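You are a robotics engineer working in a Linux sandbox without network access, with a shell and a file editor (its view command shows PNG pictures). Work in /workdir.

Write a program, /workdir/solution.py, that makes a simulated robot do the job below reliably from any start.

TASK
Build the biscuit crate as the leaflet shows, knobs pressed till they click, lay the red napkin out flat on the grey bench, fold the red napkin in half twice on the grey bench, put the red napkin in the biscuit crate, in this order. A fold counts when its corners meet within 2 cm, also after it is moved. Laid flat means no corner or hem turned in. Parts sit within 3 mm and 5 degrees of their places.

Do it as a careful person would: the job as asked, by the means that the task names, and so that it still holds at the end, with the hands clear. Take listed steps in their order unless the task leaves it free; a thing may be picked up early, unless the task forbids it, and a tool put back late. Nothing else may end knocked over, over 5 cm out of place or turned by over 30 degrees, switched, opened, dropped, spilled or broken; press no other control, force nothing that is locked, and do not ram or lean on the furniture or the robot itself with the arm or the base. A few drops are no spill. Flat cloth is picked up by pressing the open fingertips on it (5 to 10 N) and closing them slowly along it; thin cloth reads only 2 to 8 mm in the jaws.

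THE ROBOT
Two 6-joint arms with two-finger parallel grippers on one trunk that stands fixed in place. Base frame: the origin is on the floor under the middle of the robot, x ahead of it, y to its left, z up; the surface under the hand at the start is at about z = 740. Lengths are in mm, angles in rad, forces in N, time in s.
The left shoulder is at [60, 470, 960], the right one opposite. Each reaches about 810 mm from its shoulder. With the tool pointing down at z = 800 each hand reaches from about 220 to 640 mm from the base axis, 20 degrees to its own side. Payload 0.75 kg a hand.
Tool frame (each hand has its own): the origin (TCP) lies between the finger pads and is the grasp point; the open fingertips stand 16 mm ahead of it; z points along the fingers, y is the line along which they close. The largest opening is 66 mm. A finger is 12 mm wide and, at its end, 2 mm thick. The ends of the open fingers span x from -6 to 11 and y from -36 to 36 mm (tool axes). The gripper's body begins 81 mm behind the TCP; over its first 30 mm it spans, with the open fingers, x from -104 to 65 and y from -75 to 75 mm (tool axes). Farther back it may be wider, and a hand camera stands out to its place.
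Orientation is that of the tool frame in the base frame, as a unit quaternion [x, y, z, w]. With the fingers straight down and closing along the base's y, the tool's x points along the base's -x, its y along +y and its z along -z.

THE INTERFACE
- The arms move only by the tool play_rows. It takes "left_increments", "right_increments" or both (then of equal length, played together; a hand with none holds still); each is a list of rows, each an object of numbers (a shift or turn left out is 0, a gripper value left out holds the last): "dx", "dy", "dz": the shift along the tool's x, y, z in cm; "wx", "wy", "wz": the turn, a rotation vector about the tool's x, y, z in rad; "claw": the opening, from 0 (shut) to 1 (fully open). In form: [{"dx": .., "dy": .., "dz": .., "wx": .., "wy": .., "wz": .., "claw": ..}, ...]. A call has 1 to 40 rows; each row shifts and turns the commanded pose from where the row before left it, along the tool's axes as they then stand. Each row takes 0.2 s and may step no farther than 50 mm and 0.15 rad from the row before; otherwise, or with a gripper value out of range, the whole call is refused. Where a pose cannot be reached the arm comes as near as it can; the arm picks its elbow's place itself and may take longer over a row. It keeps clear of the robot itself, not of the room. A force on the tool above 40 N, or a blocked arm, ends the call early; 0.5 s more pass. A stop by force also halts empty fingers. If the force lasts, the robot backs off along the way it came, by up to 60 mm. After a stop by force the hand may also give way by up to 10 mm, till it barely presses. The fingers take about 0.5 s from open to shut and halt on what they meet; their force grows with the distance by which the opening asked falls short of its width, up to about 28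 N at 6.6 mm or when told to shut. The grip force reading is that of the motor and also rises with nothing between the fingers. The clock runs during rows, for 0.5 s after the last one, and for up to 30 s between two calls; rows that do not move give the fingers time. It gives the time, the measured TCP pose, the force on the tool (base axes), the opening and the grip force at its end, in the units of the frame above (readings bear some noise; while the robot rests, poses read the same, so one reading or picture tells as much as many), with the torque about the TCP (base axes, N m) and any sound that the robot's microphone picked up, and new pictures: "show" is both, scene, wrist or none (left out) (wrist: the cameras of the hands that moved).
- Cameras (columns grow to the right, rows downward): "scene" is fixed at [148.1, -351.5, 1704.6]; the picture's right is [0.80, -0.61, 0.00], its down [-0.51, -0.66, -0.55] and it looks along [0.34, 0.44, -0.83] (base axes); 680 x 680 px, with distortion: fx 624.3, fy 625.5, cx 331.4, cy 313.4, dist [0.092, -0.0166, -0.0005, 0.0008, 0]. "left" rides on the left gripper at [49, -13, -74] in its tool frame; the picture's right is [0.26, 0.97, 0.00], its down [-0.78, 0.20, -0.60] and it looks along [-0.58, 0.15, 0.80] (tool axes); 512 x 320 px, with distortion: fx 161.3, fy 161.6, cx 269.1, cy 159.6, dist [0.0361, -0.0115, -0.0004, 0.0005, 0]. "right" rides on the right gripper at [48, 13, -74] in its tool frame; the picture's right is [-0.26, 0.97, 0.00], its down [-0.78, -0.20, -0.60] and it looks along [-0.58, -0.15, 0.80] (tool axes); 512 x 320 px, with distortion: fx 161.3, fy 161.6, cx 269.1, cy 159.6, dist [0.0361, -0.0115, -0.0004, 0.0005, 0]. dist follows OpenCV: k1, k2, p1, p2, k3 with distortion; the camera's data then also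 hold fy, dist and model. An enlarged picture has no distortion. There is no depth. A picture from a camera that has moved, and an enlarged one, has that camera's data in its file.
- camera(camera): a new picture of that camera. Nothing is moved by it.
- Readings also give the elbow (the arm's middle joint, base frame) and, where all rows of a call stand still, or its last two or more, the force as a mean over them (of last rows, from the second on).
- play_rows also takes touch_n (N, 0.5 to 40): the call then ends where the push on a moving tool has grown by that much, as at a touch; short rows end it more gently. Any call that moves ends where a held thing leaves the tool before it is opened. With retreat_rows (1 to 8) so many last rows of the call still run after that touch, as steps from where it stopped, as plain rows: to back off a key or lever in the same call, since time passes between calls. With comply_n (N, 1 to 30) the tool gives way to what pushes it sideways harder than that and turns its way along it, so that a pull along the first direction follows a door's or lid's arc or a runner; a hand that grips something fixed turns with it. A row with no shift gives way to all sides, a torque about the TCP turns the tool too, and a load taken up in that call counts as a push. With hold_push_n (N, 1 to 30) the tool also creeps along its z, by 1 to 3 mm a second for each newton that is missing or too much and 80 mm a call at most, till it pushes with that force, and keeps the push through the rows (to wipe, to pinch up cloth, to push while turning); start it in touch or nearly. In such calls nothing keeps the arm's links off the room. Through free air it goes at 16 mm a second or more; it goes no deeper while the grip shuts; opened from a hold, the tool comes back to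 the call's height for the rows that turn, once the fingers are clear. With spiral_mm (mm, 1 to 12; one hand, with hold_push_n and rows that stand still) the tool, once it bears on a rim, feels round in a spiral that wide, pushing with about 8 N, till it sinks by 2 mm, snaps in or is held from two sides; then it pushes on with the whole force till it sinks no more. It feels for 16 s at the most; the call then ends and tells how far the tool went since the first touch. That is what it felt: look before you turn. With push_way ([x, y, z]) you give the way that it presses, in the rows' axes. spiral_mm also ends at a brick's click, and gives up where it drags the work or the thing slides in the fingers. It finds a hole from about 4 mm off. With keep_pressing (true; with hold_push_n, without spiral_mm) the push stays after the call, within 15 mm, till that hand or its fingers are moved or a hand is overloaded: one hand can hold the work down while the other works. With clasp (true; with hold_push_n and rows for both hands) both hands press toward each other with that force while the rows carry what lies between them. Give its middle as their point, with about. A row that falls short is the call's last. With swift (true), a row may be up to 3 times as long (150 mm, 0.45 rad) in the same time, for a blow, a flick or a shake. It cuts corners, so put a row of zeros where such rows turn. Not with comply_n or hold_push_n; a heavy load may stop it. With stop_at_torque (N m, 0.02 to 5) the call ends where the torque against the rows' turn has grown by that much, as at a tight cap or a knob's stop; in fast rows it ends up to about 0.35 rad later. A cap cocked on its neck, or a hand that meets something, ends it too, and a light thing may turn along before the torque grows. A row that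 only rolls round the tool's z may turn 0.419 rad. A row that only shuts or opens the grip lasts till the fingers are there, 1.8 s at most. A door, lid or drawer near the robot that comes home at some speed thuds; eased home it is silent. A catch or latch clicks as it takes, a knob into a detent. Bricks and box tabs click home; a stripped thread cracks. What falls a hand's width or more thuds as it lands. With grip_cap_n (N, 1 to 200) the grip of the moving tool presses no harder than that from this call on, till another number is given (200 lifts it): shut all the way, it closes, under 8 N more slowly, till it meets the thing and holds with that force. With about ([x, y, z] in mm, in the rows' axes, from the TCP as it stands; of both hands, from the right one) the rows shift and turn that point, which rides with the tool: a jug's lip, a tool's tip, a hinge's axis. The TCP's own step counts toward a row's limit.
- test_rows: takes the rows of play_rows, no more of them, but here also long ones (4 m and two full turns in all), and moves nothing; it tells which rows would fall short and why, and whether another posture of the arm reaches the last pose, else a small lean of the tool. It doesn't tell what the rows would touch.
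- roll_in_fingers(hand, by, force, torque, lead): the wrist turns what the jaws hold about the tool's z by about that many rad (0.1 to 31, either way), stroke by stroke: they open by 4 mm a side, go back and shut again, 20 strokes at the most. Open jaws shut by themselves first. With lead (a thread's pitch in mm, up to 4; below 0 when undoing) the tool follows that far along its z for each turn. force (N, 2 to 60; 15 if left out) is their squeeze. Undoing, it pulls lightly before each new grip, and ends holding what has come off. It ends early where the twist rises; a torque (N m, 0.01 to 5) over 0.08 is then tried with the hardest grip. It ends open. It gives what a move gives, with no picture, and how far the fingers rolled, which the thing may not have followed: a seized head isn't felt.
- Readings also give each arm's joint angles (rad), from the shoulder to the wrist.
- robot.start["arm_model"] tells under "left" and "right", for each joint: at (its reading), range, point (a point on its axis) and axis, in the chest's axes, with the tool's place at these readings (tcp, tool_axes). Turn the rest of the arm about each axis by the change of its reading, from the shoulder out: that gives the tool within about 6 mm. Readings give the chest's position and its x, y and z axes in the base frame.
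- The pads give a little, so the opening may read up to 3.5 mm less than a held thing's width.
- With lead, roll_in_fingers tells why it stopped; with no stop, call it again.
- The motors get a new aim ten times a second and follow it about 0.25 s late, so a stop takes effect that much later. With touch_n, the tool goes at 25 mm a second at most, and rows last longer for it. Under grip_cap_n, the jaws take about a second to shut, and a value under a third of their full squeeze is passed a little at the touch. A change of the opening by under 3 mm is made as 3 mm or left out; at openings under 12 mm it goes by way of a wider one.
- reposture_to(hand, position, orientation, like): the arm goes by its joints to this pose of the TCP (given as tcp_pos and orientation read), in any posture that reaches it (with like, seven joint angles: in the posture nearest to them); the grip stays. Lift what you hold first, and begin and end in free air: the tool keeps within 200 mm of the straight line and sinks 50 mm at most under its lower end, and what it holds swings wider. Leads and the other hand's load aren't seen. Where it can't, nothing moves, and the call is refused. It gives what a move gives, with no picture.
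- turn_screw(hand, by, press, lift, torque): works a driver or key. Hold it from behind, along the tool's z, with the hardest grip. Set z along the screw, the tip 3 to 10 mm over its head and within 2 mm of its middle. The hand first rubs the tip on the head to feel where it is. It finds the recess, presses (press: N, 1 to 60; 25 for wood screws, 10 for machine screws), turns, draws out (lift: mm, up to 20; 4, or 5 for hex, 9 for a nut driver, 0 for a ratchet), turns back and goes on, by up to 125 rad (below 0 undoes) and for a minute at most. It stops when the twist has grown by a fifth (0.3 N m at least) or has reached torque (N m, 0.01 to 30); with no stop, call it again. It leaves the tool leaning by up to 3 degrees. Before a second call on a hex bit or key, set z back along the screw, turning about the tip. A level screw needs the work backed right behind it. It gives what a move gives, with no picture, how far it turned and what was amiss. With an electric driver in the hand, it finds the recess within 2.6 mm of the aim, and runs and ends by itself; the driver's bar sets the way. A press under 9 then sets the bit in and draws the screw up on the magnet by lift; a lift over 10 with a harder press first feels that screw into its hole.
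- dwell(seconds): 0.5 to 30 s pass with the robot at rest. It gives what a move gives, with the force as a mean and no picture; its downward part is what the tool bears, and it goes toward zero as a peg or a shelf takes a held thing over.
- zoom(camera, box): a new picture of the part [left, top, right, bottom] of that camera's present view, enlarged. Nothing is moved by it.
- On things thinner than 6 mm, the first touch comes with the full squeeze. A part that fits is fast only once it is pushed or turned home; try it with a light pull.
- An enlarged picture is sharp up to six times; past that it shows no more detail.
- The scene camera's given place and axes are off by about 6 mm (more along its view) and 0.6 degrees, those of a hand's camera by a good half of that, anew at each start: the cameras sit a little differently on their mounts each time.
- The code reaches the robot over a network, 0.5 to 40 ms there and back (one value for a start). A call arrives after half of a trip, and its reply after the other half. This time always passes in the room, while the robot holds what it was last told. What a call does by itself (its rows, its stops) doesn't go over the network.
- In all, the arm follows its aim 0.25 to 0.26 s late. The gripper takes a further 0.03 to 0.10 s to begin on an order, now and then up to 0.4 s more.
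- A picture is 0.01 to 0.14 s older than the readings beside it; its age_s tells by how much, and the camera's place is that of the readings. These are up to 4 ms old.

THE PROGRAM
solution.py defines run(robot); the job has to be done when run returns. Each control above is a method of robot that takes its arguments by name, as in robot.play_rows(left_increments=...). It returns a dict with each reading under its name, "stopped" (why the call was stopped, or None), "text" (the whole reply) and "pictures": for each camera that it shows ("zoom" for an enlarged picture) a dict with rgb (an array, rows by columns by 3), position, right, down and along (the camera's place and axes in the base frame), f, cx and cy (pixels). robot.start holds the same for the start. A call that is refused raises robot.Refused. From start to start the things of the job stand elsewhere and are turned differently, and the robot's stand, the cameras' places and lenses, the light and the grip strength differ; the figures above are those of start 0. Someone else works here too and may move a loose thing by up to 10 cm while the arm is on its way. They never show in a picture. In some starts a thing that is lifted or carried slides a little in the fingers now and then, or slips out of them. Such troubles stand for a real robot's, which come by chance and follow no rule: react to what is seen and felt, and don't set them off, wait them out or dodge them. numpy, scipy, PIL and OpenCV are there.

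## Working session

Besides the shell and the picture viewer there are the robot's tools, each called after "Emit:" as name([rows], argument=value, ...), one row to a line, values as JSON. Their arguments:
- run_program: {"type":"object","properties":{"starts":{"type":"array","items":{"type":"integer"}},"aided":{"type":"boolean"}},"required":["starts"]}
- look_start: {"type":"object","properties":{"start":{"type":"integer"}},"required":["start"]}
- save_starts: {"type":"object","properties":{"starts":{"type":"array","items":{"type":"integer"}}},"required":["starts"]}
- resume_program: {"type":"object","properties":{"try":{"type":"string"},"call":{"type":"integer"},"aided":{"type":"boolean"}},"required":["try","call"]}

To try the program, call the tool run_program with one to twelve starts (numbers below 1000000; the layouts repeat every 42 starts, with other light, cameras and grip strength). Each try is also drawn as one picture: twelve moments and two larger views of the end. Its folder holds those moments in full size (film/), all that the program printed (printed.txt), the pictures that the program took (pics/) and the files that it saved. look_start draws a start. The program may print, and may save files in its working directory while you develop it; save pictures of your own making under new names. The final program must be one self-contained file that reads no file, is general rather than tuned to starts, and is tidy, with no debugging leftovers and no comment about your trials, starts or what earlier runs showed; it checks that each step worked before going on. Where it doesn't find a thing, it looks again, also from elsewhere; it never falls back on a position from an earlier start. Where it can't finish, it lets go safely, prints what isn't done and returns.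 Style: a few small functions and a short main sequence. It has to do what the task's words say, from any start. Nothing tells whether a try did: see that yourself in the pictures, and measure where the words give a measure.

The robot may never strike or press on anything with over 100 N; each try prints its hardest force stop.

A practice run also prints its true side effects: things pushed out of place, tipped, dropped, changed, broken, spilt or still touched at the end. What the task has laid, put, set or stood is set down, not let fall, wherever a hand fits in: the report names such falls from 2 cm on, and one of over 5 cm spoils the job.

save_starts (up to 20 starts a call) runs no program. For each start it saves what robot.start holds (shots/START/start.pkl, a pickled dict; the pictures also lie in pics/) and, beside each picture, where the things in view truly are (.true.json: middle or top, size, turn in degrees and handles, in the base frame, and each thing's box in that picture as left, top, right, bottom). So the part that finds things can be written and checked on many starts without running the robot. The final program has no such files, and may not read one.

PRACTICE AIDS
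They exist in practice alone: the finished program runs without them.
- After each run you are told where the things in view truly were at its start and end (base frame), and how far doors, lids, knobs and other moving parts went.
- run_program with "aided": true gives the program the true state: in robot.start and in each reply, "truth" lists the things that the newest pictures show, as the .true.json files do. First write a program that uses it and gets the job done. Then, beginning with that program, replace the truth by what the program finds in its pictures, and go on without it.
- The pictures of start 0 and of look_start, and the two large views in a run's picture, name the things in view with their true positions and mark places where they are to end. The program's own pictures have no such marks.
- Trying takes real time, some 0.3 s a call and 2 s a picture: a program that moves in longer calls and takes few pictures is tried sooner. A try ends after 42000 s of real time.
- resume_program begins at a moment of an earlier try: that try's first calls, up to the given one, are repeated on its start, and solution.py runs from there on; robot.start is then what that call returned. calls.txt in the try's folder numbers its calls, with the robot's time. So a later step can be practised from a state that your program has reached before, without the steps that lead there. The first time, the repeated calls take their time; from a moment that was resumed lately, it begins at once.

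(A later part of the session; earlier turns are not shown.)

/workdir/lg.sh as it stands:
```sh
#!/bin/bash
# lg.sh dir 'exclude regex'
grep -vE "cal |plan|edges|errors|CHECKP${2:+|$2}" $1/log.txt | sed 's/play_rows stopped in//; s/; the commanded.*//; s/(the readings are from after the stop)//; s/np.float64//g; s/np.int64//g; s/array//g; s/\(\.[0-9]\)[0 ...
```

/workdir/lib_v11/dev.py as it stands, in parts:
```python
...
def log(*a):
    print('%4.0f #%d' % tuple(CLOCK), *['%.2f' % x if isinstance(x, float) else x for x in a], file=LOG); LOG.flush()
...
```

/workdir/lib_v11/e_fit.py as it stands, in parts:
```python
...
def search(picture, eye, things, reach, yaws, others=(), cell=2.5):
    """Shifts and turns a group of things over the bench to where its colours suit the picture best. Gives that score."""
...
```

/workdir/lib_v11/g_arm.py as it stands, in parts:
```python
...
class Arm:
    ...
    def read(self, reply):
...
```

Emit:
run_program(starts=[5,6,10,11,14,19,21,23,25,27,31,32], aided=true)

```text
start 5: the program ran to its end; ended at 868 s after 573 calls; force stops 2, the hardest at 50 N; side effects: none; picture: runs/097_start5/film.png
truly, at the start (base frame, mm): crate base middle [435.0, 98.0, 779.0], turned -83.0 degrees; green fir side middle [469.0, 404.0, 773.0], turned 3.0 degrees; red star side middle [471.0, 369.0, 773.0], turned 3.0 degrees; cream arched side middle [473.0, 334.0, 784.0], turned 3.0 degrees; green fir side middle [475.0, 299.0, 773.0], turned 3.0 degrees; handle rail middle [465.0, 485.0, 781.0], turned 3.0 degrees; handle rail middle [467.0, 442.0, 781.0], turned 3.0 degrees; red corner knob middle [309.0, 509.0, 751.0], turned 95.0 degrees; red corner knob middle [305.0, 441.0, 759.0], turned -124.0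 degrees; red corner knob middle [259.0, 345.0, 751.0], turned 161.0 degrees; red corner knob middle [330.0, 303.0, 759.0], turned -12.0 degrees; red napkin middle [483.0, -229.0, 757.0], its own corners [[441.0, -255.0, 740.0], [388.0, -229.0, 757.0], [434.0, -199.0, 771.0], [572.0, -304.0, 741.0]], 25% lying open; grey bench top [645.0, 30.0, 740.0], turned 90.0 degrees; biscuit crate top [435.0, 98.0, 749.0], turned -83.0 degrees; crate parts board middle [445.0, 387.0, 750.0], turned -87.0 degrees; biscuit crate leaflet middle [765.0, 154.0, 873.0], turned -85.0 degrees
truly, at the end (base frame, mm): crate base middle [392.0, -382.0, 779.0], turned -91.0 degrees; green fir side middle [469.0, 404.0, 773.0], turned 3.0 degrees; red star side middle [471.0, 369.0, 773.0], turned 3.0 degrees; cream arched side middle [473.0, 334.0, 784.0], turned 3.0 degrees; green fir side middle [475.0, 299.0, 773.0], turned 3.0 degrees; handle rail middle [465.0, 485.0, 781.0], turned 3.0 degrees; handle rail middle [467.0, 442.0, 781.0], turned 3.0 degrees; red corner knob middle [309.0, 509.0, 751.0], turned 95.0 degrees; red corner knob middle [305.0, 441.0, 759.0], turned -124.0 degrees; red corner knob middle [259.0, 345.0, 751.0], turned 161.0 degrees; red corner knob middle [330.0, 303.0, 759.0], turned -12.0 degrees; red napkin middle [470.0, 18.0, 742.0], its own corners [[311.0, -147.0, 741.0], [597.0, -111.0, 741.0], [592.0, 176.0, 741.0], [325.0, 157.0, 741.0]], 92% lying open; grey bench top [645.0, 30.0, 740.0], turned 90.0 degrees; biscuit crate top [392.0, -382.0, 749.0], turned -91.0 degrees; crate parts board middle [445.0, 387.0, 750.0], turned -87.0 degrees
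Not done: the napkin is not laid flat.

start 6: the program ran to its end; ended at 809 s after 555 calls; force stops 0; side effects: none; picture: runs/097_start6/film.png
truly, at the start (base frame, mm): crate base middle [427.0, 42.0, 779.0], turned -91.0 degrees; green fir side middle [475.0, 405.0, 773.0], turned 0.0 degrees; red star side middle [475.0, 370.0, 773.0], turned 0.0 degrees; cream arched side middle [475.0, 335.0, 784.0], turned 0.0 degrees; green fir side middle [475.0, 300.0, 773.0], turned 0.0 degrees; handle rail middle [475.0, 486.0, 781.0], turned 0.0 degrees; handle rail middle [475.0, 443.0, 781.0], turned 0.0 degrees; red corner knob middle [310.0, 470.0, 762.0], turned -90.0 degrees; red corner knob middle [280.0, 520.0, 751.0], turned 84.0 degrees; red corner knob middle [337.0, 377.0, 759.0], turned -105.0 degrees; red corner knob middle [275.0, 308.0, 751.0], turned -123.0 degrees; red napkin middle [483.0, -229.0, 757.0], its own corners [[441.0, -255.0, 740.0], [388.0, -229.0, 757.0], [434.0, -199.0, 771.0], [572.0, -304.0, 741.0]], 25% lying open; grey bench top [645.0, 30.0, 740.0], turned 90.0 degrees; biscuit crate top [427.0, 42.0, 749.0], turned -91.0 degrees; crate parts board middle [450.0, 390.0, 750.0], turned -90.0 degrees
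truly, at the end (base frame, mm): crate base middle [383.0, -405.0, 779.0], turned -95.0 degrees; green fir side middle [475.0, 405.0, 773.0], turned 0.0 degrees; red star side middle [475.0, 370.0, 773.0], turned 0.0 degrees; cream arched side middle [475.0, 335.0, 784.0], turned 0.0 degrees; green fir side middle [475.0, 300.0, 773.0], turned 0.0 degrees; handle rail middle [475.0, 486.0, 781.0], turned 0.0 degrees; handle rail middle [475.0, 443.0, 781.0], turned 0.0 degrees; red corner knob middle [310.0, 470.0, 762.0], turned -90.0 degrees; red corner knob middle [280.0, 520.0, 751.0], turned 84.0 degrees; red corner knob middle [337.0, 377.0, 759.0], turned -105.0 degrees; red corner knob middle [275.0, 308.0, 751.0], turned -123.0 degrees; red napkin middle [458.0, -62.0, 743.0], its own corners [[649.0, 63.0, 741.0], [583.0, -92.0, 743.0], [317.0, -206.0, 754.0], [316.0, 100.0, 746.0]], 75% lying open; grey bench top [645.0, 30.0, 740.0], turned 90.0 degrees; crate parts board middle [450.0, 390.0, 750.0], turned -90.0 degrees
Not done: the napkin is not laid flat.

start 10: the program ran to its end; ended at 828 s after 525 calls; force stops 0; side effects: none; picture: runs/097_start10/film.png
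truly, at the start (base frame, mm): crate base middle [442.0, 86.0, 779.0], turned -74.0 degrees; green fir side middle [481.0, 398.0, 773.0], turned -1.0 degrees; red star side middle [480.0, 363.0, 773.0], turned -1.0 degrees; cream arched side middle [479.0, 328.0, 784.0], turned -1.0 degrees; green fir side middle [479.0, 293.0, 773.0], turned -1.0 degrees; handle rail middle [483.0, 479.0, 781.0], turned -1.0 degrees; handle rail middle [482.0, 436.0, 781.0], turned -1.0 degrees; red corner knob middle [317.0, 466.0, 762.0], turned -91.0 degrees; red corner knob middle [311.0, 435.0, 759.0], turned 64.0 degrees; red corner knob middle [334.0, 359.0, 759.0], turned -72.0 degrees; red corner knob middle [289.0, 521.0, 751.0], turned 74.0 degrees; red napkin middle [438.0, -242.0, 757.0], its own corners [[389.0, -267.0, 741.0], [367.0, -227.0, 793.0], [409.0, -139.0, 741.0], [535.0, -332.0, 741.0]], 29% lying open; grey bench top [645.0, 30.0, 740.0], turned 90.0 degrees; biscuit crate top [442.0, 86.0, 749.0], turned -74.0 degrees; crate parts board middle [456.0, 383.0, 750.0], turned -91.0 degrees
truly, at the end (base frame, mm): crate base middle [382.0, -407.0, 779.0], turned -93.0 degrees; green fir side middle [481.0, 398.0, 773.0], turned -1.0 degrees; red star side middle [480.0, 363.0, 773.0], turned -1.0 degrees; cream arched side middle [479.0, 328.0, 784.0], turned -1.0 degrees; green fir side middle [479.0, 293.0, 773.0], turned -1.0 degrees; handle rail middle [483.0, 479.0, 781.0], turned -1.0 degrees; handle rail middle [482.0, 436.0, 781.0], turned -1.0 degrees; red corner knob middle [317.0, 466.0, 762.0], turned -91.0 degrees; red corner knob middle [311.0, 435.0, 759.0], turned 64.0 degrees; red corner knob middle [334.0, 359.0, 759.0], turned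 -72.0 degrees; red corner knob middle [289.0, 521.0, 751.0], turned 74.0 degrees; red napkin middle [463.0, -1.0, 745.0], its own corners [[312.0, -171.0, 741.0], [536.0, -84.0, 745.0], [651.0, 115.0, 741.0], [321.0, 158.0, 748.0]], 76% lying open; grey bench top [645.0, 30.0, 740.0], turned 90.0 degrees; biscuit crate top [382.0, -407.0, 749.0], turned -93.0 degrees; crate parts board middle [456.0, 383.0, 750.0], turned -91.0 degrees
Not done: the napkin is not laid flat.

start 11: the program ran to its end; ended at 855 s after 502 calls; force stops 0; side effects: none; picture: runs/097_start11/film.png
truly, at the start (base frame, mm): crate base middle [474.0, 113.0, 779.0], turned -98.0 degrees; green fir side middle [488.0, 453.0, 773.0], turned 4.0 degrees; red star side middle [490.0, 418.0, 773.0], turned 4.0 degrees; cream arched side middle [492.0, 383.0, 784.0], turned 4.0 degrees; green fir side middle [495.0, 348.0, 773.0], turned 4.0 degrees; handle rail middle [482.0, 534.0, 781.0], turned 4.0 degrees; handle rail middle [485.0, 491.0, 781.0], turned 4.0 degrees; red corner knob middle [316.0, 535.0, 758.0], turned 38.0 degrees; red corner knob middle [283.0, 464.0, 751.0], turned 68.0 degrees; red corner knob middle [277.0, 413.0, 751.0], turned 69.0 degrees; red corner knob middle [319.0, 327.0, 759.0], turned -81.0 degrees; red napkin middle [440.0, -150.0, 758.0], its own corners [[399.0, -193.0, 741.0], [344.0, -123.0, 755.0], [399.0, -32.0, 741.0], [522.0, -210.0, 742.0]], 30% lying open; grey bench top [645.0, 80.0, 740.0], turned 90.0 degrees; biscuit crate top [474.0, 113.0, 749.0], turned -98.0 degrees; crate parts board middle [464.0, 436.0, 750.0], turned -86.0 degrees
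truly, at the end (base frame, mm): crate base middle [380.0, -388.0, 779.0], turned -90.0 degrees; green fir side middle [488.0, 453.0, 773.0], turned 4.0 degrees; red star side middle [490.0, 418.0, 773.0], turned 4.0 degrees; cream arched side middle [492.0, 383.0, 784.0], turned 4.0 degrees; green fir side middle [495.0, 348.0, 773.0], turned 4.0 degrees; handle rail middle [482.0, 534.0, 781.0], turned 4.0 degrees; handle rail middle [485.0, 491.0, 781.0], turned 4.0 degrees; red corner knob middle [316.0, 535.0, 758.0], turned 38.0 degrees; red corner knob middle [283.0, 464.0, 751.0], turned 68.0 degrees; red corner knob middle [277.0, 413.0, 751.0], turned 69.0 degrees; red corner knob middle [319.0, 327.0, 759.0], turned -81.0 degrees; red napkin middle [432.0, 5.0, 745.0], its own corners [[572.0, -176.0, 741.0], [310.0, -108.0, 750.0], [297.0, 164.0, 747.0], [534.0, 126.0, 741.0]], 77% lying open; grey bench top [645.0, 80.0, 740.0], turned 90.0 degrees; biscuit crate top [380.0, -388.0, 749.0], turned -90.0 degrees; crate parts board middle [464.0, 436.0, 750.0], turned -86.0 degrees
Not done: the napkin is not laid flat.

start 14: the program ran to its end; ended at 832 s after 575 calls; force stops 0; side effects: none; picture: runs/097_start14/film.png
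truly, at the start (base frame, mm): crate base middle [452.0, 79.0, 779.0], turned -91.0 degrees; green fir side middle [490.0, 415.0, 773.0], turned -2.0 degrees; red star side middle [489.0, 380.0, 773.0], turned -2.0 degrees; cream arched side middle [488.0, 345.0, 784.0], turned -2.0 degrees; green fir side middle [487.0, 310.0, 773.0], turned -2.0 degrees; handle rail middle [493.0, 496.0, 781.0], turned -2.0 degrees; handle rail middle [491.0, 453.0, 781.0], turned -2.0 degrees; red corner knob middle [328.0, 534.0, 754.0], turned 70.0 degrees; red corner knob middle [331.0, 336.0, 759.0], turned -90.0 degrees; red corner knob middle [350.0, 376.0, 759.0], turned -148.0 degrees; red corner knob middle [275.0, 390.0, 751.0], turned -146.0 degrees; red napkin middle [435.0, -220.0, 755.0], its own corners [[391.0, -259.0, 740.0], [336.0, -200.0, 741.0], [387.0, -98.0, 741.0], [567.0, -285.0, 741.0]], 36% lying open; grey bench top [645.0, 30.0, 740.0], turned 90.0 degrees; biscuit crate top [452.0, 79.0, 749.0], turned -91.0 degrees; crate parts board middle [465.0, 401.0, 750.0], turned -92.0 degrees
truly, at the end (base frame, mm): crate base middle [372.0, -405.0, 779.0], turned -90.0 degrees; green fir side middle [490.0, 415.0, 773.0], turned -2.0 degrees; red star side middle [489.0, 380.0, 773.0], turned -2.0 degrees; cream arched side middle [488.0, 345.0, 784.0], turned -2.0 degrees; green fir side middle [487.0, 310.0, 773.0], turned -2.0 degrees; handle rail middle [493.0, 496.0, 781.0], turned -2.0 degrees; handle rail middle [491.0, 453.0, 781.0], turned -2.0 degrees; red corner knob middle [328.0, 534.0, 754.0], turned 70.0 degrees; red corner knob middle [331.0, 336.0, 759.0], turned -90.0 degrees; red corner knob middle [350.0, 376.0, 759.0], turned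 -148.0 degrees; red corner knob middle [275.0, 390.0, 751.0], turned -146.0 degrees; red napkin middle [460.0, -32.0, 742.0], its own corners [[307.0, -191.0, 741.0], [328.0, 138.0, 753.0], [613.0, 127.0, 741.0], [594.0, -201.0, 755.0]], 89% lying open; grey bench top [645.0, 30.0, 740.0], turned 90.0 degrees; biscuit crate top [372.0, -405.0, 749.0], turned -90.0 degrees; crate parts board middle [465.0, 401.0, 750.0], turned -92.0 degrees
Not done: the napkin is not neatly folded.

start 19: the program ran to its end; ended at 818 s after 522 calls; force stops 0; side effects: none; picture: runs/097_start19/film.png
truly, at the start (base frame, mm): crate base middle [437.0, 102.0, 779.0], turned -106.0 degrees; green fir side middle [475.0, 405.0, 773.0], turned 0.0 degrees; red star side middle [475.0, 370.0, 773.0], turned 0.0 degrees; cream arched side middle [475.0, 335.0, 784.0], turned 0.0 degrees; green fir side middle [475.0, 300.0, 773.0], turned 0.0 degrees; handle rail middle [475.0, 486.0, 781.0], turned 0.0 degrees; handle rail middle [475.0, 443.0, 781.0], turned 0.0 degrees; red corner knob middle [299.0, 479.0, 759.0], turned -13.0 degrees; red corner knob middle [261.0, 425.0, 751.0], turned 164.0 degrees; red corner knob middle [310.0, 363.0, 762.0], turned -90.0 degrees; red corner knob middle [254.0, 345.0, 750.0], turned -25.0 degrees; red napkin middle [420.0, -253.0, 758.0], its own corners [[373.0, -277.0, 741.0], [326.0, -198.0, 741.0], [430.0, -179.0, 741.0], [474.0, -373.0, 742.0]], 29% lying open; grey bench top [645.0, 30.0, 740.0], turned 90.0 degrees; biscuit crate top [437.0, 102.0, 749.0], turned -106.0 degrees; crate parts board middle [450.0, 390.0, 750.0], turned -90.0 degrees
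truly, at the end (base frame, mm): crate base middle [380.0, -404.0, 779.0], turned -93.0 degrees; green fir side middle [475.0, 405.0, 773.0], turned 0.0 degrees; red star side middle [475.0, 370.0, 773.0], turned 0.0 degrees; cream arched side middle [475.0, 335.0, 784.0], turned 0.0 degrees; green fir side middle [475.0, 300.0, 773.0], turned 0.0 degrees; handle rail middle [475.0, 486.0, 781.0], turned 0.0 degrees; handle rail middle [475.0, 443.0, 781.0], turned 0.0 degrees; red corner knob middle [299.0, 479.0, 759.0], turned -13.0 degrees; red corner knob middle [261.0, 425.0, 751.0], turned 164.0 degrees; red corner knob middle [310.0, 363.0, 762.0], turned -90.0 degrees; red corner knob middle [254.0, 345.0, 750.0], turned -25.0 degrees; red napkin middle [471.0, 39.0, 742.0], its own corners [[324.0, -139.0, 741.0], [596.0, -81.0, 741.0], [616.0, 225.0, 741.0], [368.0, 138.0, 745.0]], 93% lying open; grey bench top [645.0, 30.0, 740.0], turned 90.0 degrees; biscuit crate top [380.0, -404.0, 749.0], turned -93.0 degrees; crate parts board middle [450.0, 390.0, 750.0], turned -90.0 degrees
Not done: the napkin is not laid flat.

start 21: the program ran to its end; ended at 811 s after 537 calls; force stops 0; side effects: none; picture: runs/097_start21/film.png
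truly, at the start (base frame, mm): crate base middle [463.0, 107.0, 779.0], turned -102.0 degrees; green fir side middle [498.0, 417.0, 773.0], turned -3.0 degrees; red star side middle [496.0, 382.0, 773.0], turned -3.0 degrees; cream arched side middle [494.0, 347.0, 784.0], turned -3.0 degrees; green fir side middle [493.0, 312.0, 773.0], turned -3.0 degrees; handle rail middle [501.0, 498.0, 781.0], turned -3.0 degrees; handle rail middle [499.0, 455.0, 781.0], turned -3.0 degrees; red corner knob middle [276.0, 482.0, 751.0], turned -126.0 degrees; red corner knob middle [333.0, 436.0, 762.0], turned -93.0 degrees; red corner knob middle [345.0, 508.0, 759.0], turned 115.0 degrees; red corner knob middle [343.0, 376.0, 759.0], turned 171.0 degrees; red napkin middle [435.0, -221.0, 761.0], its own corners [[392.0, -250.0, 741.0], [340.0, -194.0, 741.0], [408.0, -153.0, 749.0], [516.0, -311.0, 741.0]], 23% lying open; grey bench top [645.0, 30.0, 740.0], turned 90.0 degrees; biscuit crate top [463.0, 107.0, 749.0], turned -102.0 degrees; crate parts board middle [472.0, 403.0, 750.0], turned -93.0 degrees
truly, at the end (base frame, mm): crate base middle [381.0, -396.0, 779.0], turned -95.0 degrees; green fir side middle [498.0, 417.0, 773.0], turned -3.0 degrees; red star side middle [496.0, 382.0, 773.0], turned -3.0 degrees; cream arched side middle [494.0, 347.0, 784.0], turned -3.0 degrees; green fir side middle [493.0, 312.0, 773.0], turned -3.0 degrees; handle rail middle [501.0, 498.0, 781.0], turned -3.0 degrees; handle rail middle [499.0, 455.0, 781.0], turned -3.0 degrees; red corner knob middle [276.0, 482.0, 751.0], turned -126.0 degrees; red corner knob middle [333.0, 436.0, 762.0], turned -93.0 degrees; red corner knob middle [345.0, 508.0, 759.0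], turned 115.0 degrees; red corner knob middle [343.0, 376.0, 759.0], turned 171.0 degrees; red napkin middle [441.0, 18.0, 742.0], its own corners [[603.0, 176.0, 741.0], [570.0, -140.0, 741.0], [277.0, -107.0, 741.0], [276.0, 159.0, 741.0]], 93% lying open; grey bench top [645.0, 30.0, 740.0], turned 90.0 degrees; biscuit crate top [381.0, -396.0, 749.0], turned -95.0 degrees; crate parts board middle [472.0, 403.0, 750.0], turned -93.0 degrees
Not done: the napkin is not laid flat.

start 23: the program ran to its end; ended at 132 s after 144 calls; force stops 0; side effects: none; picture: runs/097_start23/film.png
truly, at the start (base frame, mm): crate base middle [407.0, 86.0, 779.0], turned -82.0 degrees; green fir side middle [479.0, 426.0, 773.0], turned 2.0 degrees; red star side middle [480.0, 391.0, 773.0], turned 2.0 degrees; cream arched side middle [481.0, 356.0, 784.0], turned 2.0 degrees; green fir side middle [482.0, 321.0, 773.0], turned 2.0 degrees; handle rail middle [476.0, 507.0, 781.0], turned 2.0 degrees; handle rail middle [477.0, 464.0, 781.0], turned 2.0 degrees; red corner knob middle [332.0, 494.0, 759.0], turned -11.0 degrees; red corner knob middle [261.0, 403.0, 751.0], turned 144.0 degrees; red corner knob middle [315.0, 378.0, 762.0], turned -88.0 degrees; red corner knob middle [331.0, 318.0, 759.0], turned -163.0 degrees; red napkin middle [483.0, -229.0, 757.0], its own corners [[441.0, -255.0, 740.0], [388.0, -229.0, 757.0], [434.0, -199.0, 771.0], [572.0, -304.0, 741.0]], 25% lying open; grey bench top [645.0, 30.0, 740.0], turned 90.0 degrees; biscuit crate top [407.0, 86.0, 749.0], turned -82.0 degrees; crate parts board middle [454.0, 410.0, 750.0], turned -88.0 degrees
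truly, at the end (base frame, mm): crate base middle [407.0, 86.0, 779.0], turned -82.0 degrees; green fir side middle [479.0, 426.0, 773.0], turned 2.0 degrees; red star side middle [480.0, 391.0, 773.0], turned 2.0 degrees; cream arched side middle [481.0, 356.0, 784.0], turned 2.0 degrees; green fir side middle [482.0, 321.0, 773.0], turned 2.0 degrees; handle rail middle [476.0, 507.0, 781.0], turned 2.0 degrees; handle rail middle [477.0, 464.0, 781.0], turned 2.0 degrees; red corner knob middle [332.0, 494.0, 759.0], turned -11.0 degrees; red corner knob middle [261.0, 403.0, 751.0], turned 144.0 degrees; red corner knob middle [315.0, 378.0, 762.0], turned -88.0 degrees; red corner knob middle [331.0, 318.0, 759.0], turned -163.0 degrees; red napkin middle [624.0, -331.0, 756.0], its own corners [[639.0, -248.0, 741.0], [593.0, -231.0, 741.0], [699.0, -289.0, 754.0], [655.0, -417.0, 764.0]], 23% lying open; grey bench top [645.0, 30.0, 740.0], turned 90.0 degrees; biscuit crate top [407.0, 86.0, 749.0], turned -82.0 degrees; crate parts board middle [454.0, 410.0, 750.0], turned -88.0 degrees
Not done: a part of the crate is out of the right arm's reach.

start 25: the program ran to its end; ended at 645 s after 401 calls; force stops 0; side effects: none; picture: runs/097_start25/film.png
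truly, at the start (base frame, mm): crate base middle [408.0, 79.0, 779.0], turned -85.0 degrees; green fir side middle [485.0, 404.0, 773.0], turned -1.0 degrees; red star side middle [484.0, 369.0, 773.0], turned -1.0 degrees; cream arched side middle [484.0, 334.0, 784.0], turned -1.0 degrees; green fir side middle [483.0, 299.0, 773.0], turned -1.0 degrees; handle rail middle [485.0, 485.0, 781.0], turned -1.0 degrees; handle rail middle [485.0, 442.0, 781.0], turned -1.0 degrees; red corner knob middle [274.0, 461.0, 751.0], turned -146.0 degrees; red corner knob middle [330.0, 488.0, 759.0], turned -62.0 degrees; red corner knob middle [334.0, 373.0, 759.0], turned -59.0 degrees; red corner knob middle [275.0, 355.0, 751.0], turned 82.0 degrees; red napkin middle [427.0, -213.0, 758.0], its own corners [[378.0, -234.0, 741.0], [424.0, -176.0, 775.0], [374.0, -151.0, 766.0], [507.0, -320.0, 741.0]], 28% lying open; grey bench top [645.0, 30.0, 740.0], turned 90.0 degrees; biscuit crate top [408.0, 79.0, 749.0], turned -85.0 degrees; crate parts board middle [459.0, 390.0, 750.0], turned -91.0 degrees
truly, at the end (base frame, mm): crate base middle [382.0, -413.0, 779.0], turned -94.0 degrees; green fir side middle [485.0, 404.0, 773.0], turned -1.0 degrees; red star side middle [484.0, 369.0, 773.0], turned -1.0 degrees; cream arched side middle [484.0, 334.0, 784.0], turned -1.0 degrees; green fir side middle [483.0, 299.0, 773.0], turned -1.0 degrees; handle rail middle [485.0, 485.0, 781.0], turned -1.0 degrees; handle rail middle [485.0, 442.0, 781.0], turned -1.0 degrees; red corner knob middle [274.0, 461.0, 751.0], turned -146.0 degrees; red corner knob middle [330.0, 488.0, 759.0], turned -62.0 degrees; red corner knob middle [334.0, 373.0, 759.0], turned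 -59.0 degrees; red corner knob middle [275.0, 355.0, 751.0], turned 82.0 degrees; red napkin middle [417.0, -19.0, 744.0], its own corners [[493.0, -97.0, 742.0], [501.0, -96.0, 741.0], [500.0, -97.0, 742.0], [490.0, -83.0, 741.0]], 26% lying open; grey bench top [645.0, 30.0, 740.0], turned 90.0 degrees; biscuit crate top [382.0, -413.0, 749.0], turned -94.0 degrees; crate parts board middle [459.0, 390.0, 750.0], turned -91.0 degrees
folded

start 27: the program ran to its end; ended at 832 s after 525 calls; force stops 0; side effects: none; picture: runs/097_start27/film.png
truly, at the start (base frame, mm): crate base middle [496.0, 105.0, 779.0], turned -106.0 degrees; green fir side middle [478.0, 413.0, 773.0], turned 3.0 degrees; red star side middle [479.0, 378.0, 773.0], turned 3.0 degrees; cream arched side middle [481.0, 343.0, 784.0], turned 3.0 degrees; green fir side middle [482.0, 308.0, 773.0], turned 3.0 degrees; handle rail middle [474.0, 494.0, 781.0], turned 3.0 degrees; handle rail middle [476.0, 451.0, 781.0], turned 3.0 degrees; red corner knob middle [269.0, 515.0, 750.0], turned -31.0 degrees; red corner knob middle [312.0, 418.0, 762.0], turned -87.0 degrees; red corner knob middle [315.0, 364.0, 762.0], turned -87.0 degrees; red corner knob middle [340.0, 330.0, 759.0], turned 40.0 degrees; red napkin middle [429.0, -221.0, 754.0], its own corners [[393.0, -251.0, 741.0], [334.0, -197.0, 741.0], [431.0, -51.0, 741.0], [556.0, -288.0, 743.0]], 38% lying open; grey bench top [645.0, 30.0, 740.0], turned 90.0 degrees; biscuit crate top [496.0, 105.0, 749.0], turned -106.0 degrees; crate parts board middle [453.0, 397.0, 750.0], turned -87.0 degrees
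truly, at the end (base frame, mm): crate base middle [381.0, -410.0, 779.0], turned -98.0 degrees; green fir side middle [478.0, 413.0, 773.0], turned 3.0 degrees; red star side middle [479.0, 378.0, 773.0], turned 3.0 degrees; cream arched side middle [481.0, 343.0, 784.0], turned 3.0 degrees; green fir side middle [482.0, 308.0, 773.0], turned 3.0 degrees; handle rail middle [474.0, 494.0, 781.0], turned 3.0 degrees; handle rail middle [476.0, 451.0, 781.0], turned 3.0 degrees; red corner knob middle [269.0, 515.0, 750.0], turned -31.0 degrees; red corner knob middle [312.0, 418.0, 762.0], turned -87.0 degrees; red corner knob middle [315.0, 364.0, 762.0], turned -87.0 degrees; red corner knob middle [340.0, 330.0, 759.0], turned 40.0 degrees; red napkin middle [487.0, 32.0, 742.0], its own corners [[609.0, 176.0, 741.0], [334.0, 192.0, 741.0], [319.0, -133.0, 741.0], [621.0, -132.0, 743.0]], 89% lying open; grey bench top [645.0, 30.0, 740.0], turned 90.0 degrees; biscuit crate top [381.0, -410.0, 749.0], turned -98.0 degrees; crate parts board middle [453.0, 397.0, 750.0], turned -87.0 degrees
Not done: the napkin is not laid flat.

start 31: the program ran to its end; ended at 929 s after 548 calls; force stops 0; side effects: none; picture: runs/097_start31/film.png
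truly, at the start (base frame, mm): crate base middle [446.0, 48.0, 779.0], turned -85.0 degrees; green fir side middle [487.0, 420.0, 773.0], turned 5.0 degrees; red star side middle [490.0, 385.0, 773.0], turned 5.0 degrees; cream arched side middle [493.0, 350.0, 784.0], turned 5.0 degrees; green fir side middle [496.0, 315.0, 773.0], turned 5.0 degrees; handle rail middle [479.0, 501.0, 781.0], turned 5.0 degrees; handle rail middle [483.0, 458.0, 781.0], turned 5.0 degrees; red corner knob middle [318.0, 493.0, 759.0], turned 93.0 degrees; red corner knob middle [321.0, 417.0, 762.0], turned -85.0 degrees; red corner knob middle [311.0, 372.0, 759.0], turned 109.0 degrees; red corner knob middle [276.0, 320.0, 751.0], turned -139.0 degrees; red napkin middle [483.0, -229.0, 757.0], its own corners [[441.0, -255.0, 740.0], [388.0, -229.0, 757.0], [434.0, -199.0, 771.0], [572.0, -304.0, 741.0]], 25% lying open; grey bench top [645.0, 30.0, 740.0], turned 90.0 degrees; biscuit crate top [446.0, 48.0, 749.0], turned -85.0 degrees; crate parts board middle [463.0, 403.0, 750.0], turned -85.0 degrees
truly, at the end (base frame, mm): crate base middle [371.0, -400.0, 779.0], turned -90.0 degrees; green fir side middle [487.0, 420.0, 773.0], turned 5.0 degrees; red star side middle [490.0, 385.0, 773.0], turned 5.0 degrees; cream arched side middle [493.0, 350.0, 784.0], turned 5.0 degrees; green fir side middle [496.0, 315.0, 773.0], turned 5.0 degrees; handle rail middle [479.0, 501.0, 781.0], turned 5.0 degrees; handle rail middle [483.0, 458.0, 781.0], turned 5.0 degrees; red corner knob middle [318.0, 493.0, 759.0], turned 93.0 degrees; red corner knob middle [321.0, 417.0, 762.0], turned -85.0 degrees; red corner knob middle [311.0, 372.0, 759.0], turned 109.0 degrees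; red corner knob middle [276.0, 320.0, 751.0], turned -139.0 degrees; red napkin middle [458.0, -1.0, 745.0], its own corners [[303.0, -150.0, 748.0], [310.0, 100.0, 745.0], [588.0, 40.0, 741.0], [628.0, -121.0, 751.0]], 69% lying open; grey bench top [645.0, 30.0, 740.0], turned 90.0 degrees; biscuit crate top [371.0, -400.0, 749.0], turned -90.0 degrees; crate parts board middle [463.0, 403.0, 750.0], turned -85.0 degrees
Not done: the napkin is not laid flat.

start 32: the program ran to its end; ended at 908 s after 544 calls; force stops 1, the hardest at 40 N; side effects: none; picture: runs/097_start32/film.png
truly, at the start (base frame, mm): crate base middle [493.0, 104.0, 779.0], turned -88.0 degrees; green fir side middle [474.0, 485.0, 773.0], turned -1.0 degrees; red star side middle [473.0, 450.0, 773.0], turned -1.0 degrees; cream arched side middle [472.0, 415.0, 784.0], turned -1.0 degrees; green fir side middle [471.0, 380.0, 773.0], turned -1.0 degrees; handle rail middle [475.0, 566.0, 781.0], turned -1.0 degrees; handle rail middle [474.0, 523.0, 781.0], turned -1.0 degrees; red corner knob middle [293.0, 552.0, 759.0], turned 8.0 degrees; red corner knob middle [309.0, 501.0, 762.0], turned -91.0 degrees; red corner knob middle [308.0, 447.0, 762.0], turned -91.0 degrees; red corner knob middle [290.0, 381.0, 759.0], turned -26.0 degrees; red napkin middle [422.0, -213.0, 757.0], its own corners [[355.0, -265.0, 741.0], [327.0, -173.0, 745.0], [432.0, -129.0, 741.0], [509.0, -332.0, 741.0]], 34% lying open; grey bench top [645.0, 80.0, 740.0], turned 90.0 degrees; crate parts board middle [448.0, 471.0, 750.0], turned -91.0 degrees
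truly, at the end (base frame, mm): crate base middle [385.0, -403.0, 779.0], turned -92.0 degrees; green fir side middle [474.0, 485.0, 773.0], turned -1.0 degrees; red star side middle [473.0, 450.0, 773.0], turned -1.0 degrees; cream arched side middle [472.0, 415.0, 784.0], turned -1.0 degrees; green fir side middle [471.0, 380.0, 773.0], turned -1.0 degrees; handle rail middle [475.0, 566.0, 781.0], turned -1.0 degrees; handle rail middle [474.0, 523.0, 781.0], turned -1.0 degrees; red corner knob middle [293.0, 552.0, 759.0], turned 8.0 degrees; red corner knob middle [309.0, 501.0, 762.0], turned -91.0 degrees; red corner knob middle [308.0, 447.0, 762.0], turned -91.0 degrees; red corner knob middle [290.0, 381.0, 759.0], turned -26.0 degrees; red napkin middle [425.0, 6.0, 745.0], its own corners [[387.0, 204.0, 741.0], [589.0, -22.0, 756.0], [306.0, -141.0, 750.0], [457.0, 35.0, 754.0]], 58% lying open; grey bench top [645.0, 80.0, 740.0], turned 90.0 degrees; biscuit crate top [385.0, -403.0, 749.0], turned -92.0 degrees; crate parts board middle [448.0, 471.0, 750.0], turned -91.0 degrees
Not done: the napkin is not laid flat.
```

```bash
cd /workdir; ./lg.sh runs/097_start25 'straddle|move|dragged|post|TRUTH' | tail -62; echo; ./lg.sh runs/097_start14 'straddle|move|dragged|post|TRUTH' | tail -42
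```

```text
 398 #262    NAP kite [[373, 1, 766], [567, 196, 875], [431, -15, 742], [339, -64, 741]] 0.43 875.00
 401 #265 KITE 356.36 [343.  -65.5 741. ] [(0.15, 368), (0.2, 216)] flanks 0 hems 1
 401 #265 take best inf None None
 401 #265 take best 1.50 right (([452.5, -62.4, 741. ]), 89.3)
 425 #276   SCOOPED 30.00 [2.0] [2.0] [1.7]
 439 #279 span 300
 439 #280    NAP tri [[313, -5, 749], [575, 140, 784], [542, -136, 767], [513, -172, 740]] 0.64 785.00
 444 #285 apex [313.    9.5 741. ] [(0.15, ([310.,  11.]))]
 444 #285 take best 1.33 right (([332.9,  28.9, 741. ]), -52.0)
 466 #295   JAM right 7.80
 469 #297    STOP  row 3 (right hand): the held thing left the tool
 472 #299   SCOOPED 30.00 [2.0] [2.0] [0.0]
 477 #304 apex [307.   21.5 741. ] [(0.15, ([307.,  23.]))]
 477 #304 take best 1.35 right (([319.7,  -3.1, 741. ]), 25.9)
 499 #314    STOP  row 11 (right hand): the held thing left the tool
 502 #316   SCOOPED 30.00 [2.0] [1.7] [2.5]
 502 #316 lay out [-75, 86]
 510 #319    NAP hang2 [[597, -151, 1069], [610, 117, 1093], [659, 134, 788], [628, -184, 809]] 0.20 1093.00
 526 #327    NAP round [[289, -174, 752], [301, 145, 744], [635, 136, 741], [609, -190, 741]] 0.98 753.00
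 526 #327    squares 64 area 1.01
 526 #327    flat: ripple 8.70 missing 3.00
 526 #329    NAP laid1 [[289, -174, 752], [301, 145, 744], [635, 136, 741], [609, -190, 741]] 0.98 753.00
 526 #329       gaps laid1 [319, 465, 321, 334, 455, 327]
 526 #329    squares 64 area 1.01
 526 #329    flat: ripple 8.88 missing 3.00
 546 #338    STOP  row 3 (right hand): the held thing left the tool
 548 #339   PINCHED [2.9, 3.2] [2.3, 2.6] [1.6, 1.3]
 548 #340    NAP pinched [[302, -181, 746], [318, 151, 744], [609, 136, 741], [586, -191, 741]] 0.88 784.00
 548 #340       gaps pinched [332, 441, 284, 291, 435, 328]
 548 #341     up l p [461.3 134.6 781.1] err [-3.4  0.  -5.1] [0.2 0.7 0.1] F [ 0.6 -1.2 -5.8] w 2.30
 548 #342     up r p [ 450.9 -148.6  785.4] err [-2.1 -1.3 -4. ] [-0.5  0.6  0.3] F [-1.5 -1.2 -5.9] w 2.60
 554 #345    NAP hung [[550, -177, 771], [554, 149, 778], [571, 150, 776], [565, -173, 776]] 0.08 942.00
 554 #345       gaps hung [326, 328, 16, 17, 322, 323]
 561 #347    NAP down [[493, -183, 741], [498, 153, 741], [501, 152, 741], [491, -174, 742]] 0.50 769.00
 561 #347       gaps down [336, 335, 9, 3, 327, 326]
 561 #348     down l p [340.9 141.8 768.2] err [-1.3  0.8 -3.1] [-0.1  0.4  0.2] F [ 4.8 -8.7 -6.3] w 2.30
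 561 #349     down r p [ 340.6 -141.1  767.8] err [-1.6 -0.1 -3.5] [-0.3  0.3 -0.2] F [ 4.5  6.9 -8.1] w 2.60
 566 #352    NAP out [[493, -183, 741], [498, 153, 741], [501, 152, 741], [491, -174, 742]] 0.52 755.00
 566 #352       gaps out [336, 335, 9, 3, 327, 326]
 570 #356    NAP laid2 [[493, -183, 741], [498, 153, 741], [501, 152, 741], [491, -174, 742]] 0.52 755.00
 570 #356       gaps laid2 [336, 335, 9, 3, 327, 326]
 570 #356 NEAT 2 [3.  5.  6.7 8.7] squares 35 regular 33 [ 3.8  4.9  5.1  8.4  9.4 18.3]
 598 #370    NAP laid2 [[296, -86, 741], [628, -82, 741], [627, -85, 741], [305, -83, 742]] 0.50 755.00
 598 #370       gaps laid2 [332, 331, 10, 3, 323, 322]
 598 #370 NEAT 2 [ 3.4  3.5  7.6 10.6] squares 34 regular 33 [ 3.3  4.2  4.4  6.2  7.7 11.2]
 615 #378    STOP  row 11 (left hand): the held thing left the tool
 618 #380   PINCHED [4.1, 4.1] [4.3, 4.1] [4.0, 5.8]
 618 #381    NAP pinched [[313, -86, 741], [598, -88, 741], [596, -91, 741], [323, -82, 742]] 0.44 785.00
 618 #381       gaps pinched [285, 283, 11, 4, 275, 273]
 618 #382     up l p [453.9  86.3 778.1] err [-2.8  1.6 -7.3] [0.7 0.5 0.1] F [ 6.4 -6.2 -5.6] w 4.30
 618 #383     up r p [456.5 -60.  782.3] err [-4.4 -1.2 -6.7] [-0.8  0.9  0.3] F [ 0.6  1.9 -5.9] w 4.10
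 624 #386    NAP hung [[567, -93, 768], [568, -97, 767], [578, -95, 771], [555, -85, 778]] 0.07 941.00
 624 #386       gaps hung [4, 12, 18, 11, 21, 26]
 631 #388    NAP down [[493, -97, 742], [500, -96, 741], [500, -97, 742], [489, -83, 741]] 0.25 770.00
 631 #388       gaps down [7, 7, 15, 1, 17, 18]
 631 #389     down l p [347.4  73.9 767.3] err [-0.7  2.1 -3.8] [0.4 0.1 0.1] F [ 8.2 -9.6 -6.4] w 4.30
 631 #390     down r p [349.  -71.7 768.3] err [ 0.8  0.1 -2.8] [-0.3  0.  -0.1] F [ 7.3  8.  -5. ] w 4.10
 636 #393    NAP out [[493, -97, 742], [501, -96, 741], [500, -97, 742], [490, -83, 741]] 0.26 758.00
 636 #393       gaps out [8, 7, 14, 2, 17, 17]
 641 #397    NAP laid4 [[493, -97, 742], [501, -96, 741], [500, -97, 742], [490, -83, 741]] 0.26 758.00
 641 #397       gaps laid4 [8, 7, 14, 2, 17, 17]
 641 #397 NEAT 4 [1.5 1.5 2.  6. ] squares 16 regular 16 [2.  2.1 2.2 2.3 3.3 3.5]

 724 #495    NAP laid1 [[290, -182, 741], [316, 143, 754], [643, 124, 741], [615, -201, 754]] 0.99 754.00
 724 #495       gaps laid1 [326, 467, 326, 328, 456, 326]
 724 #495    squares 64 area 1.03
 724 #495    flat: ripple 8.13 missing 1.50
 741 #503    STOP  row 11 (right hand): the held thing left the tool
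 744 #505   PINCHED [2.9, 2.5] [2.9, 2.5] [0.0, 1.0]
 744 #506    NAP pinched [[307, -186, 741], [334, 142, 753], [616, 127, 741], [594, -200, 755]] 0.88 785.00
 744 #506       gaps pinched [329, 440, 288, 283, 430, 328]
 744 #507     up l p [462.7 128.5 784. ] err [-2.2  0.3 -3.3] [0.2 0.4 0.2] F [-0.1  0.3 -6. ] w 2.90
 744 #508     up r p [ 446.1 -159.3  780.7] err [-2.2 -0.6 -5.4] [-0.2  0.2  0.2] F [-0.3  0.2 -6.4] w 2.50
 751 #514    NAP laid1 [[307, -186, 741], [334, 142, 754], [616, 127, 741], [594, -200, 755]] 0.88 769.00
 751 #514       gaps laid1 [329, 440, 288, 283, 430, 328]
 751 #514    squares 55 area 0.91
 751 #514 RETRY once the napkin is not neatly folded
 758 #522    NAP round [[307, -186, 741], [334, 142, 754], [616, 127, 741], [594, -200, 755]] 0.88 769.00
 758 #522    squares 55 area 0.91
 758 #522    tips [1.4 2.5 1.1 1.4] off 29.71 sides [334.3 292.3 331.3 290.2]
 758 #522    squares 55 area 0.91
 758 #522 STRETCH [2, 3] -4.27
 779 #536    NAP round [[308, -189, 741], [311, 138, 753], [639, 122, 741], [593, -204, 754]] 0.94 769.00
 779 #536    squares 60 area 0.98
 779 #536    tips [1.  3.5 2.5 1.8] off 29.43 sides [333.4 294.4 332.3 332.5]
 779 #536    squares 60 area 0.98
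 779 #536 STRETCH [0, 1] -12.24
 801 #550    NAP round [[289, -186, 741], [313, 139, 754], [636, 125, 741], [615, -200, 756]] 0.99 756.00
 801 #550    squares 64 area 1.03
 801 #550    flat: ripple 10.06 missing 2.10
 801 #552    NAP laid1 [[289, -186, 741], [313, 139, 754], [636, 125, 741], [615, -200, 756]] 0.99 756.00
 801 #552       gaps laid1 [326, 466, 327, 324, 454, 326]
 801 #552    squares 64 area 1.03
 801 #552    flat: ripple 10.06 missing 2.10
 818 #560    STOP  row 9 (left hand): the held thing left the tool
 821 #562   PINCHED [2.9, 2.9] [3.2, 2.5] [0.1, 1.1]
 821 #563    NAP pinched [[307, -191, 741], [328, 138, 753], [614, 127, 741], [593, -201, 756]] 0.89 782.00
 821 #563       gaps pinched [330, 442, 287, 286, 430, 329]
 821 #564     up l p [458.8 127.3 783.4] err [-2.1  0.4 -3.9] [ 0.5  0.4 -0.3] F [ 0.3 -0.7 -5.4] w 3.20
 821 #565     up r p [ 445.7 -162.1  780.9] err [-1.6 -0.8 -5. ] [-0.3  0.3 -0.1] F [-0.2  0.3 -6.7] w 2.50
 828 #571    NAP laid1 [[307, -191, 741], [328, 138, 753], [613, 127, 741], [594, -201, 755]] 0.89 767.00
 828 #571       gaps laid1 [330, 441, 288, 285, 431, 329]
 828 #571    squares 56 area 0.92
 828 #571 RETRY once the napkin is not neatly folded
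 828 #571 FAILED the napkin is not neatly folded
```

```bash
cd /workdir && for s in 5 6 10 11 14 19 21 25 27 31 32; do echo "== $s: $(grep -E 'CHECKP|lay out|STRETCH|SMOOTH|PLACE|KITE|take hem|RETRY|NAP round|PLUCKED|span' runs/097_start$s/log.txt | awk '{ if ($3=="NAP") printf "[%s] ", $(NF-1); else if ($3=="CHECKPOINT") printf "%s@%s ", $4,$1; else if ($3=="lay") printf "LAY@%s ", $1; else if ($3=="take") printf "%s", ($5=="inf"?"":"hem "); else if ($3=="KITE") printf "k%d ", $4; else printf "%s ", tolower($3) }')"; done
```

```text
== 5: room@176 [0.23] k296 k358 span LAY@351 [0.87] stretch [0.89] stretch [0.89] stretch [0.88] smooth [0.85] stretch [0.85] stretch [0.89] smooth [0.83] hem LAY@602 [0.93] stretch [0.94] smooth [0.86] stretch [0.86] stretch [0.89] smooth [0.84] hem [0.83] hem LAY@840 retry 
== 6: room@153 [0.20] k340 span LAY@279 [0.71] stretch [0.73] stretch retry [0.73] stretch [0.73] stretch [0.72] stretch [0.72] stretch retry [0.72] stretch [0.72] stretch [0.72] stretch [0.73] stretch [0.73] stretch [0.73] stretch [0.74] stretch [0.74] hem retry [0.74] stretch [0.74] stretch [0.74] stretch [0.74] stretch [0.75] stretch [0.75] stretch retry 
== 10: room@162 [0.25] k346 span LAY@293 [0.71] hem LAY@351 [0.86] stretch [0.88] stretch [0.89] smooth [0.89] stretch [0.94] stretch [0.95] smooth [0.91] place [0.92] hem LAY@600 [0.95] hem LAY@659 [0.97] smooth [0.83] hem LAY@744 [0.94] stretch [0.97] smooth retry 
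== 11: room@185 [0.19] k359 span LAY@343 [0.38] k306 k307 k375 span LAY@602 [0.95] smooth [0.81] [0.81] hem k365 span LAY@827 retry 
== 14: room@146 [0.23] k387 span LAY@267 [0.98] flat@291 retry [0.87] stretch [0.95] stretch [0.98] flat@368 once@406 twice@475 retry [0.29] k392 span LAY@602 [0.91] stretch [0.97] flat@646 retry [0.89] stretch [0.94] stretch [0.99] flat@724 retry [0.88] stretch [0.94] stretch [0.99] flat@801 retry 
== 19: retry room@183 [0.25] k312 k371 span LAY@368 [0.85] hem LAY@425 [0.81] stretch [0.82] hem LAY@513 [0.88] stretch [0.91] stretch [0.93] stretch [0.93] hem LAY@651 [0.91] stretch [0.93] stretch [0.94] stretch [0.94] smooth [0.89] stretch retry 
== 21: room@184 [0.35] k374 span LAY@308 [0.77] stretch [0.80] stretch [0.80] hem LAY@408 [0.91] stretch [0.93] smooth [0.86] hem k380 span LAY@635 [0.86] stretch [0.90] stretch [0.91] smooth retry [0.91] stretch [0.92] stretch [0.92] smooth retry [0.92] stretch retry 
== 25: room@160 [0.19] k290 k297 k314 k356 span LAY@502 [0.98] flat@526 once@566 twice@636 
== 27: room@171 [0.28] k303 k389 span LAY@380 [0.80] stretch [0.81] stretch [0.80] stretch [0.80] stretch [0.80] stretch [0.82] stretch [0.81] stretch [0.82] hem LAY@600 [0.76] stretch [0.80] stretch [0.81] stretch [0.81] stretch [0.81] stretch [0.83] hem LAY@775 [0.95] smooth retry 
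== 31: room@155 [0.18] k360 span LAY@282 [0.88] stretch [0.98] flat@328 once@367 retry [0.49] k370 span LAY@492 [0.95] flat@515 once@555 retry [0.51] k251 k298 k330 [0.38] k344 span LAY@901 retry 
== 32: room@170 [0.30] k371 span LAY@296 [0.94] smooth [0.87] stretch [0.89] stretch [0.94] stretch [0.94] stretch [0.94] smooth [0.86] stretch [0.88] hem k331 k337 span LAY@686 [0.52] k333 k358 span LAY@880 retry 
```

```bash
cd /workdir && nproc; uptime; for s in 5 14 25; do ls -l --time-style=full-iso runs/097_start$s/ | awk '{print $7}' | sort | sed -n '2p;$p' | tr '\n' ' '; echo; done
cat > tmp/lays.py <<'EOF'
import sys,re,glob,cv2,numpy as np
run=sys.argv[1]; ims=[]
for d in sorted(glob.glob(f'runs/{run}_start*'), key=lambda s:int(s.split('start')[1])):
    L=open(d+'/log.txt').read().split('\n'); fs=sorted(glob.glob(d+'/v*_look.jpg')); kind=''
    for i,l in enumerate(L):
        if ' take hem ' in l and ' inf ' not in l: kind='hem'
        if ' KITE ' in l: kind='kite'
        if ' lay out' in l:
            nx=[m for m in L[i:] if 'NAP round' in m]
            if not nx: continue
            c=int(re.search(r'#(\d+)',nx[0]).group(1))
            f=[f for f in fs if int(f.split('/v')[1][:4])<c][-1]
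            im=cv2.imread(f); im=cv2.resize(im[40:290,40:290],(250,250))
            cv2.putText(im,d.split('start')[1]+' #%d '%c+kind+' '+nx[0].split()[-2],(2,12),0,0.42,(255,0,0),1); ims.append(im)
while len(ims)%7: ims.append(np.zeros_like(ims[0]))
cv2.imwrite('tmp/m.jpg',np.vstack([np.hstack(ims[i:i+7]) for i in range(0,len(ims),7)]))
EOF
python3 tmp/lays.py 097
```

```text
2
 04:31:40 up 11:04,  0 users,  load average: 0.28, 0.10, 0.07
00:00:00.000000000 04:05:55.086372862 
00:00:00.000000000 04:10:28.202384382 
00:00:00.000000000 04:11:31.878387068 
```

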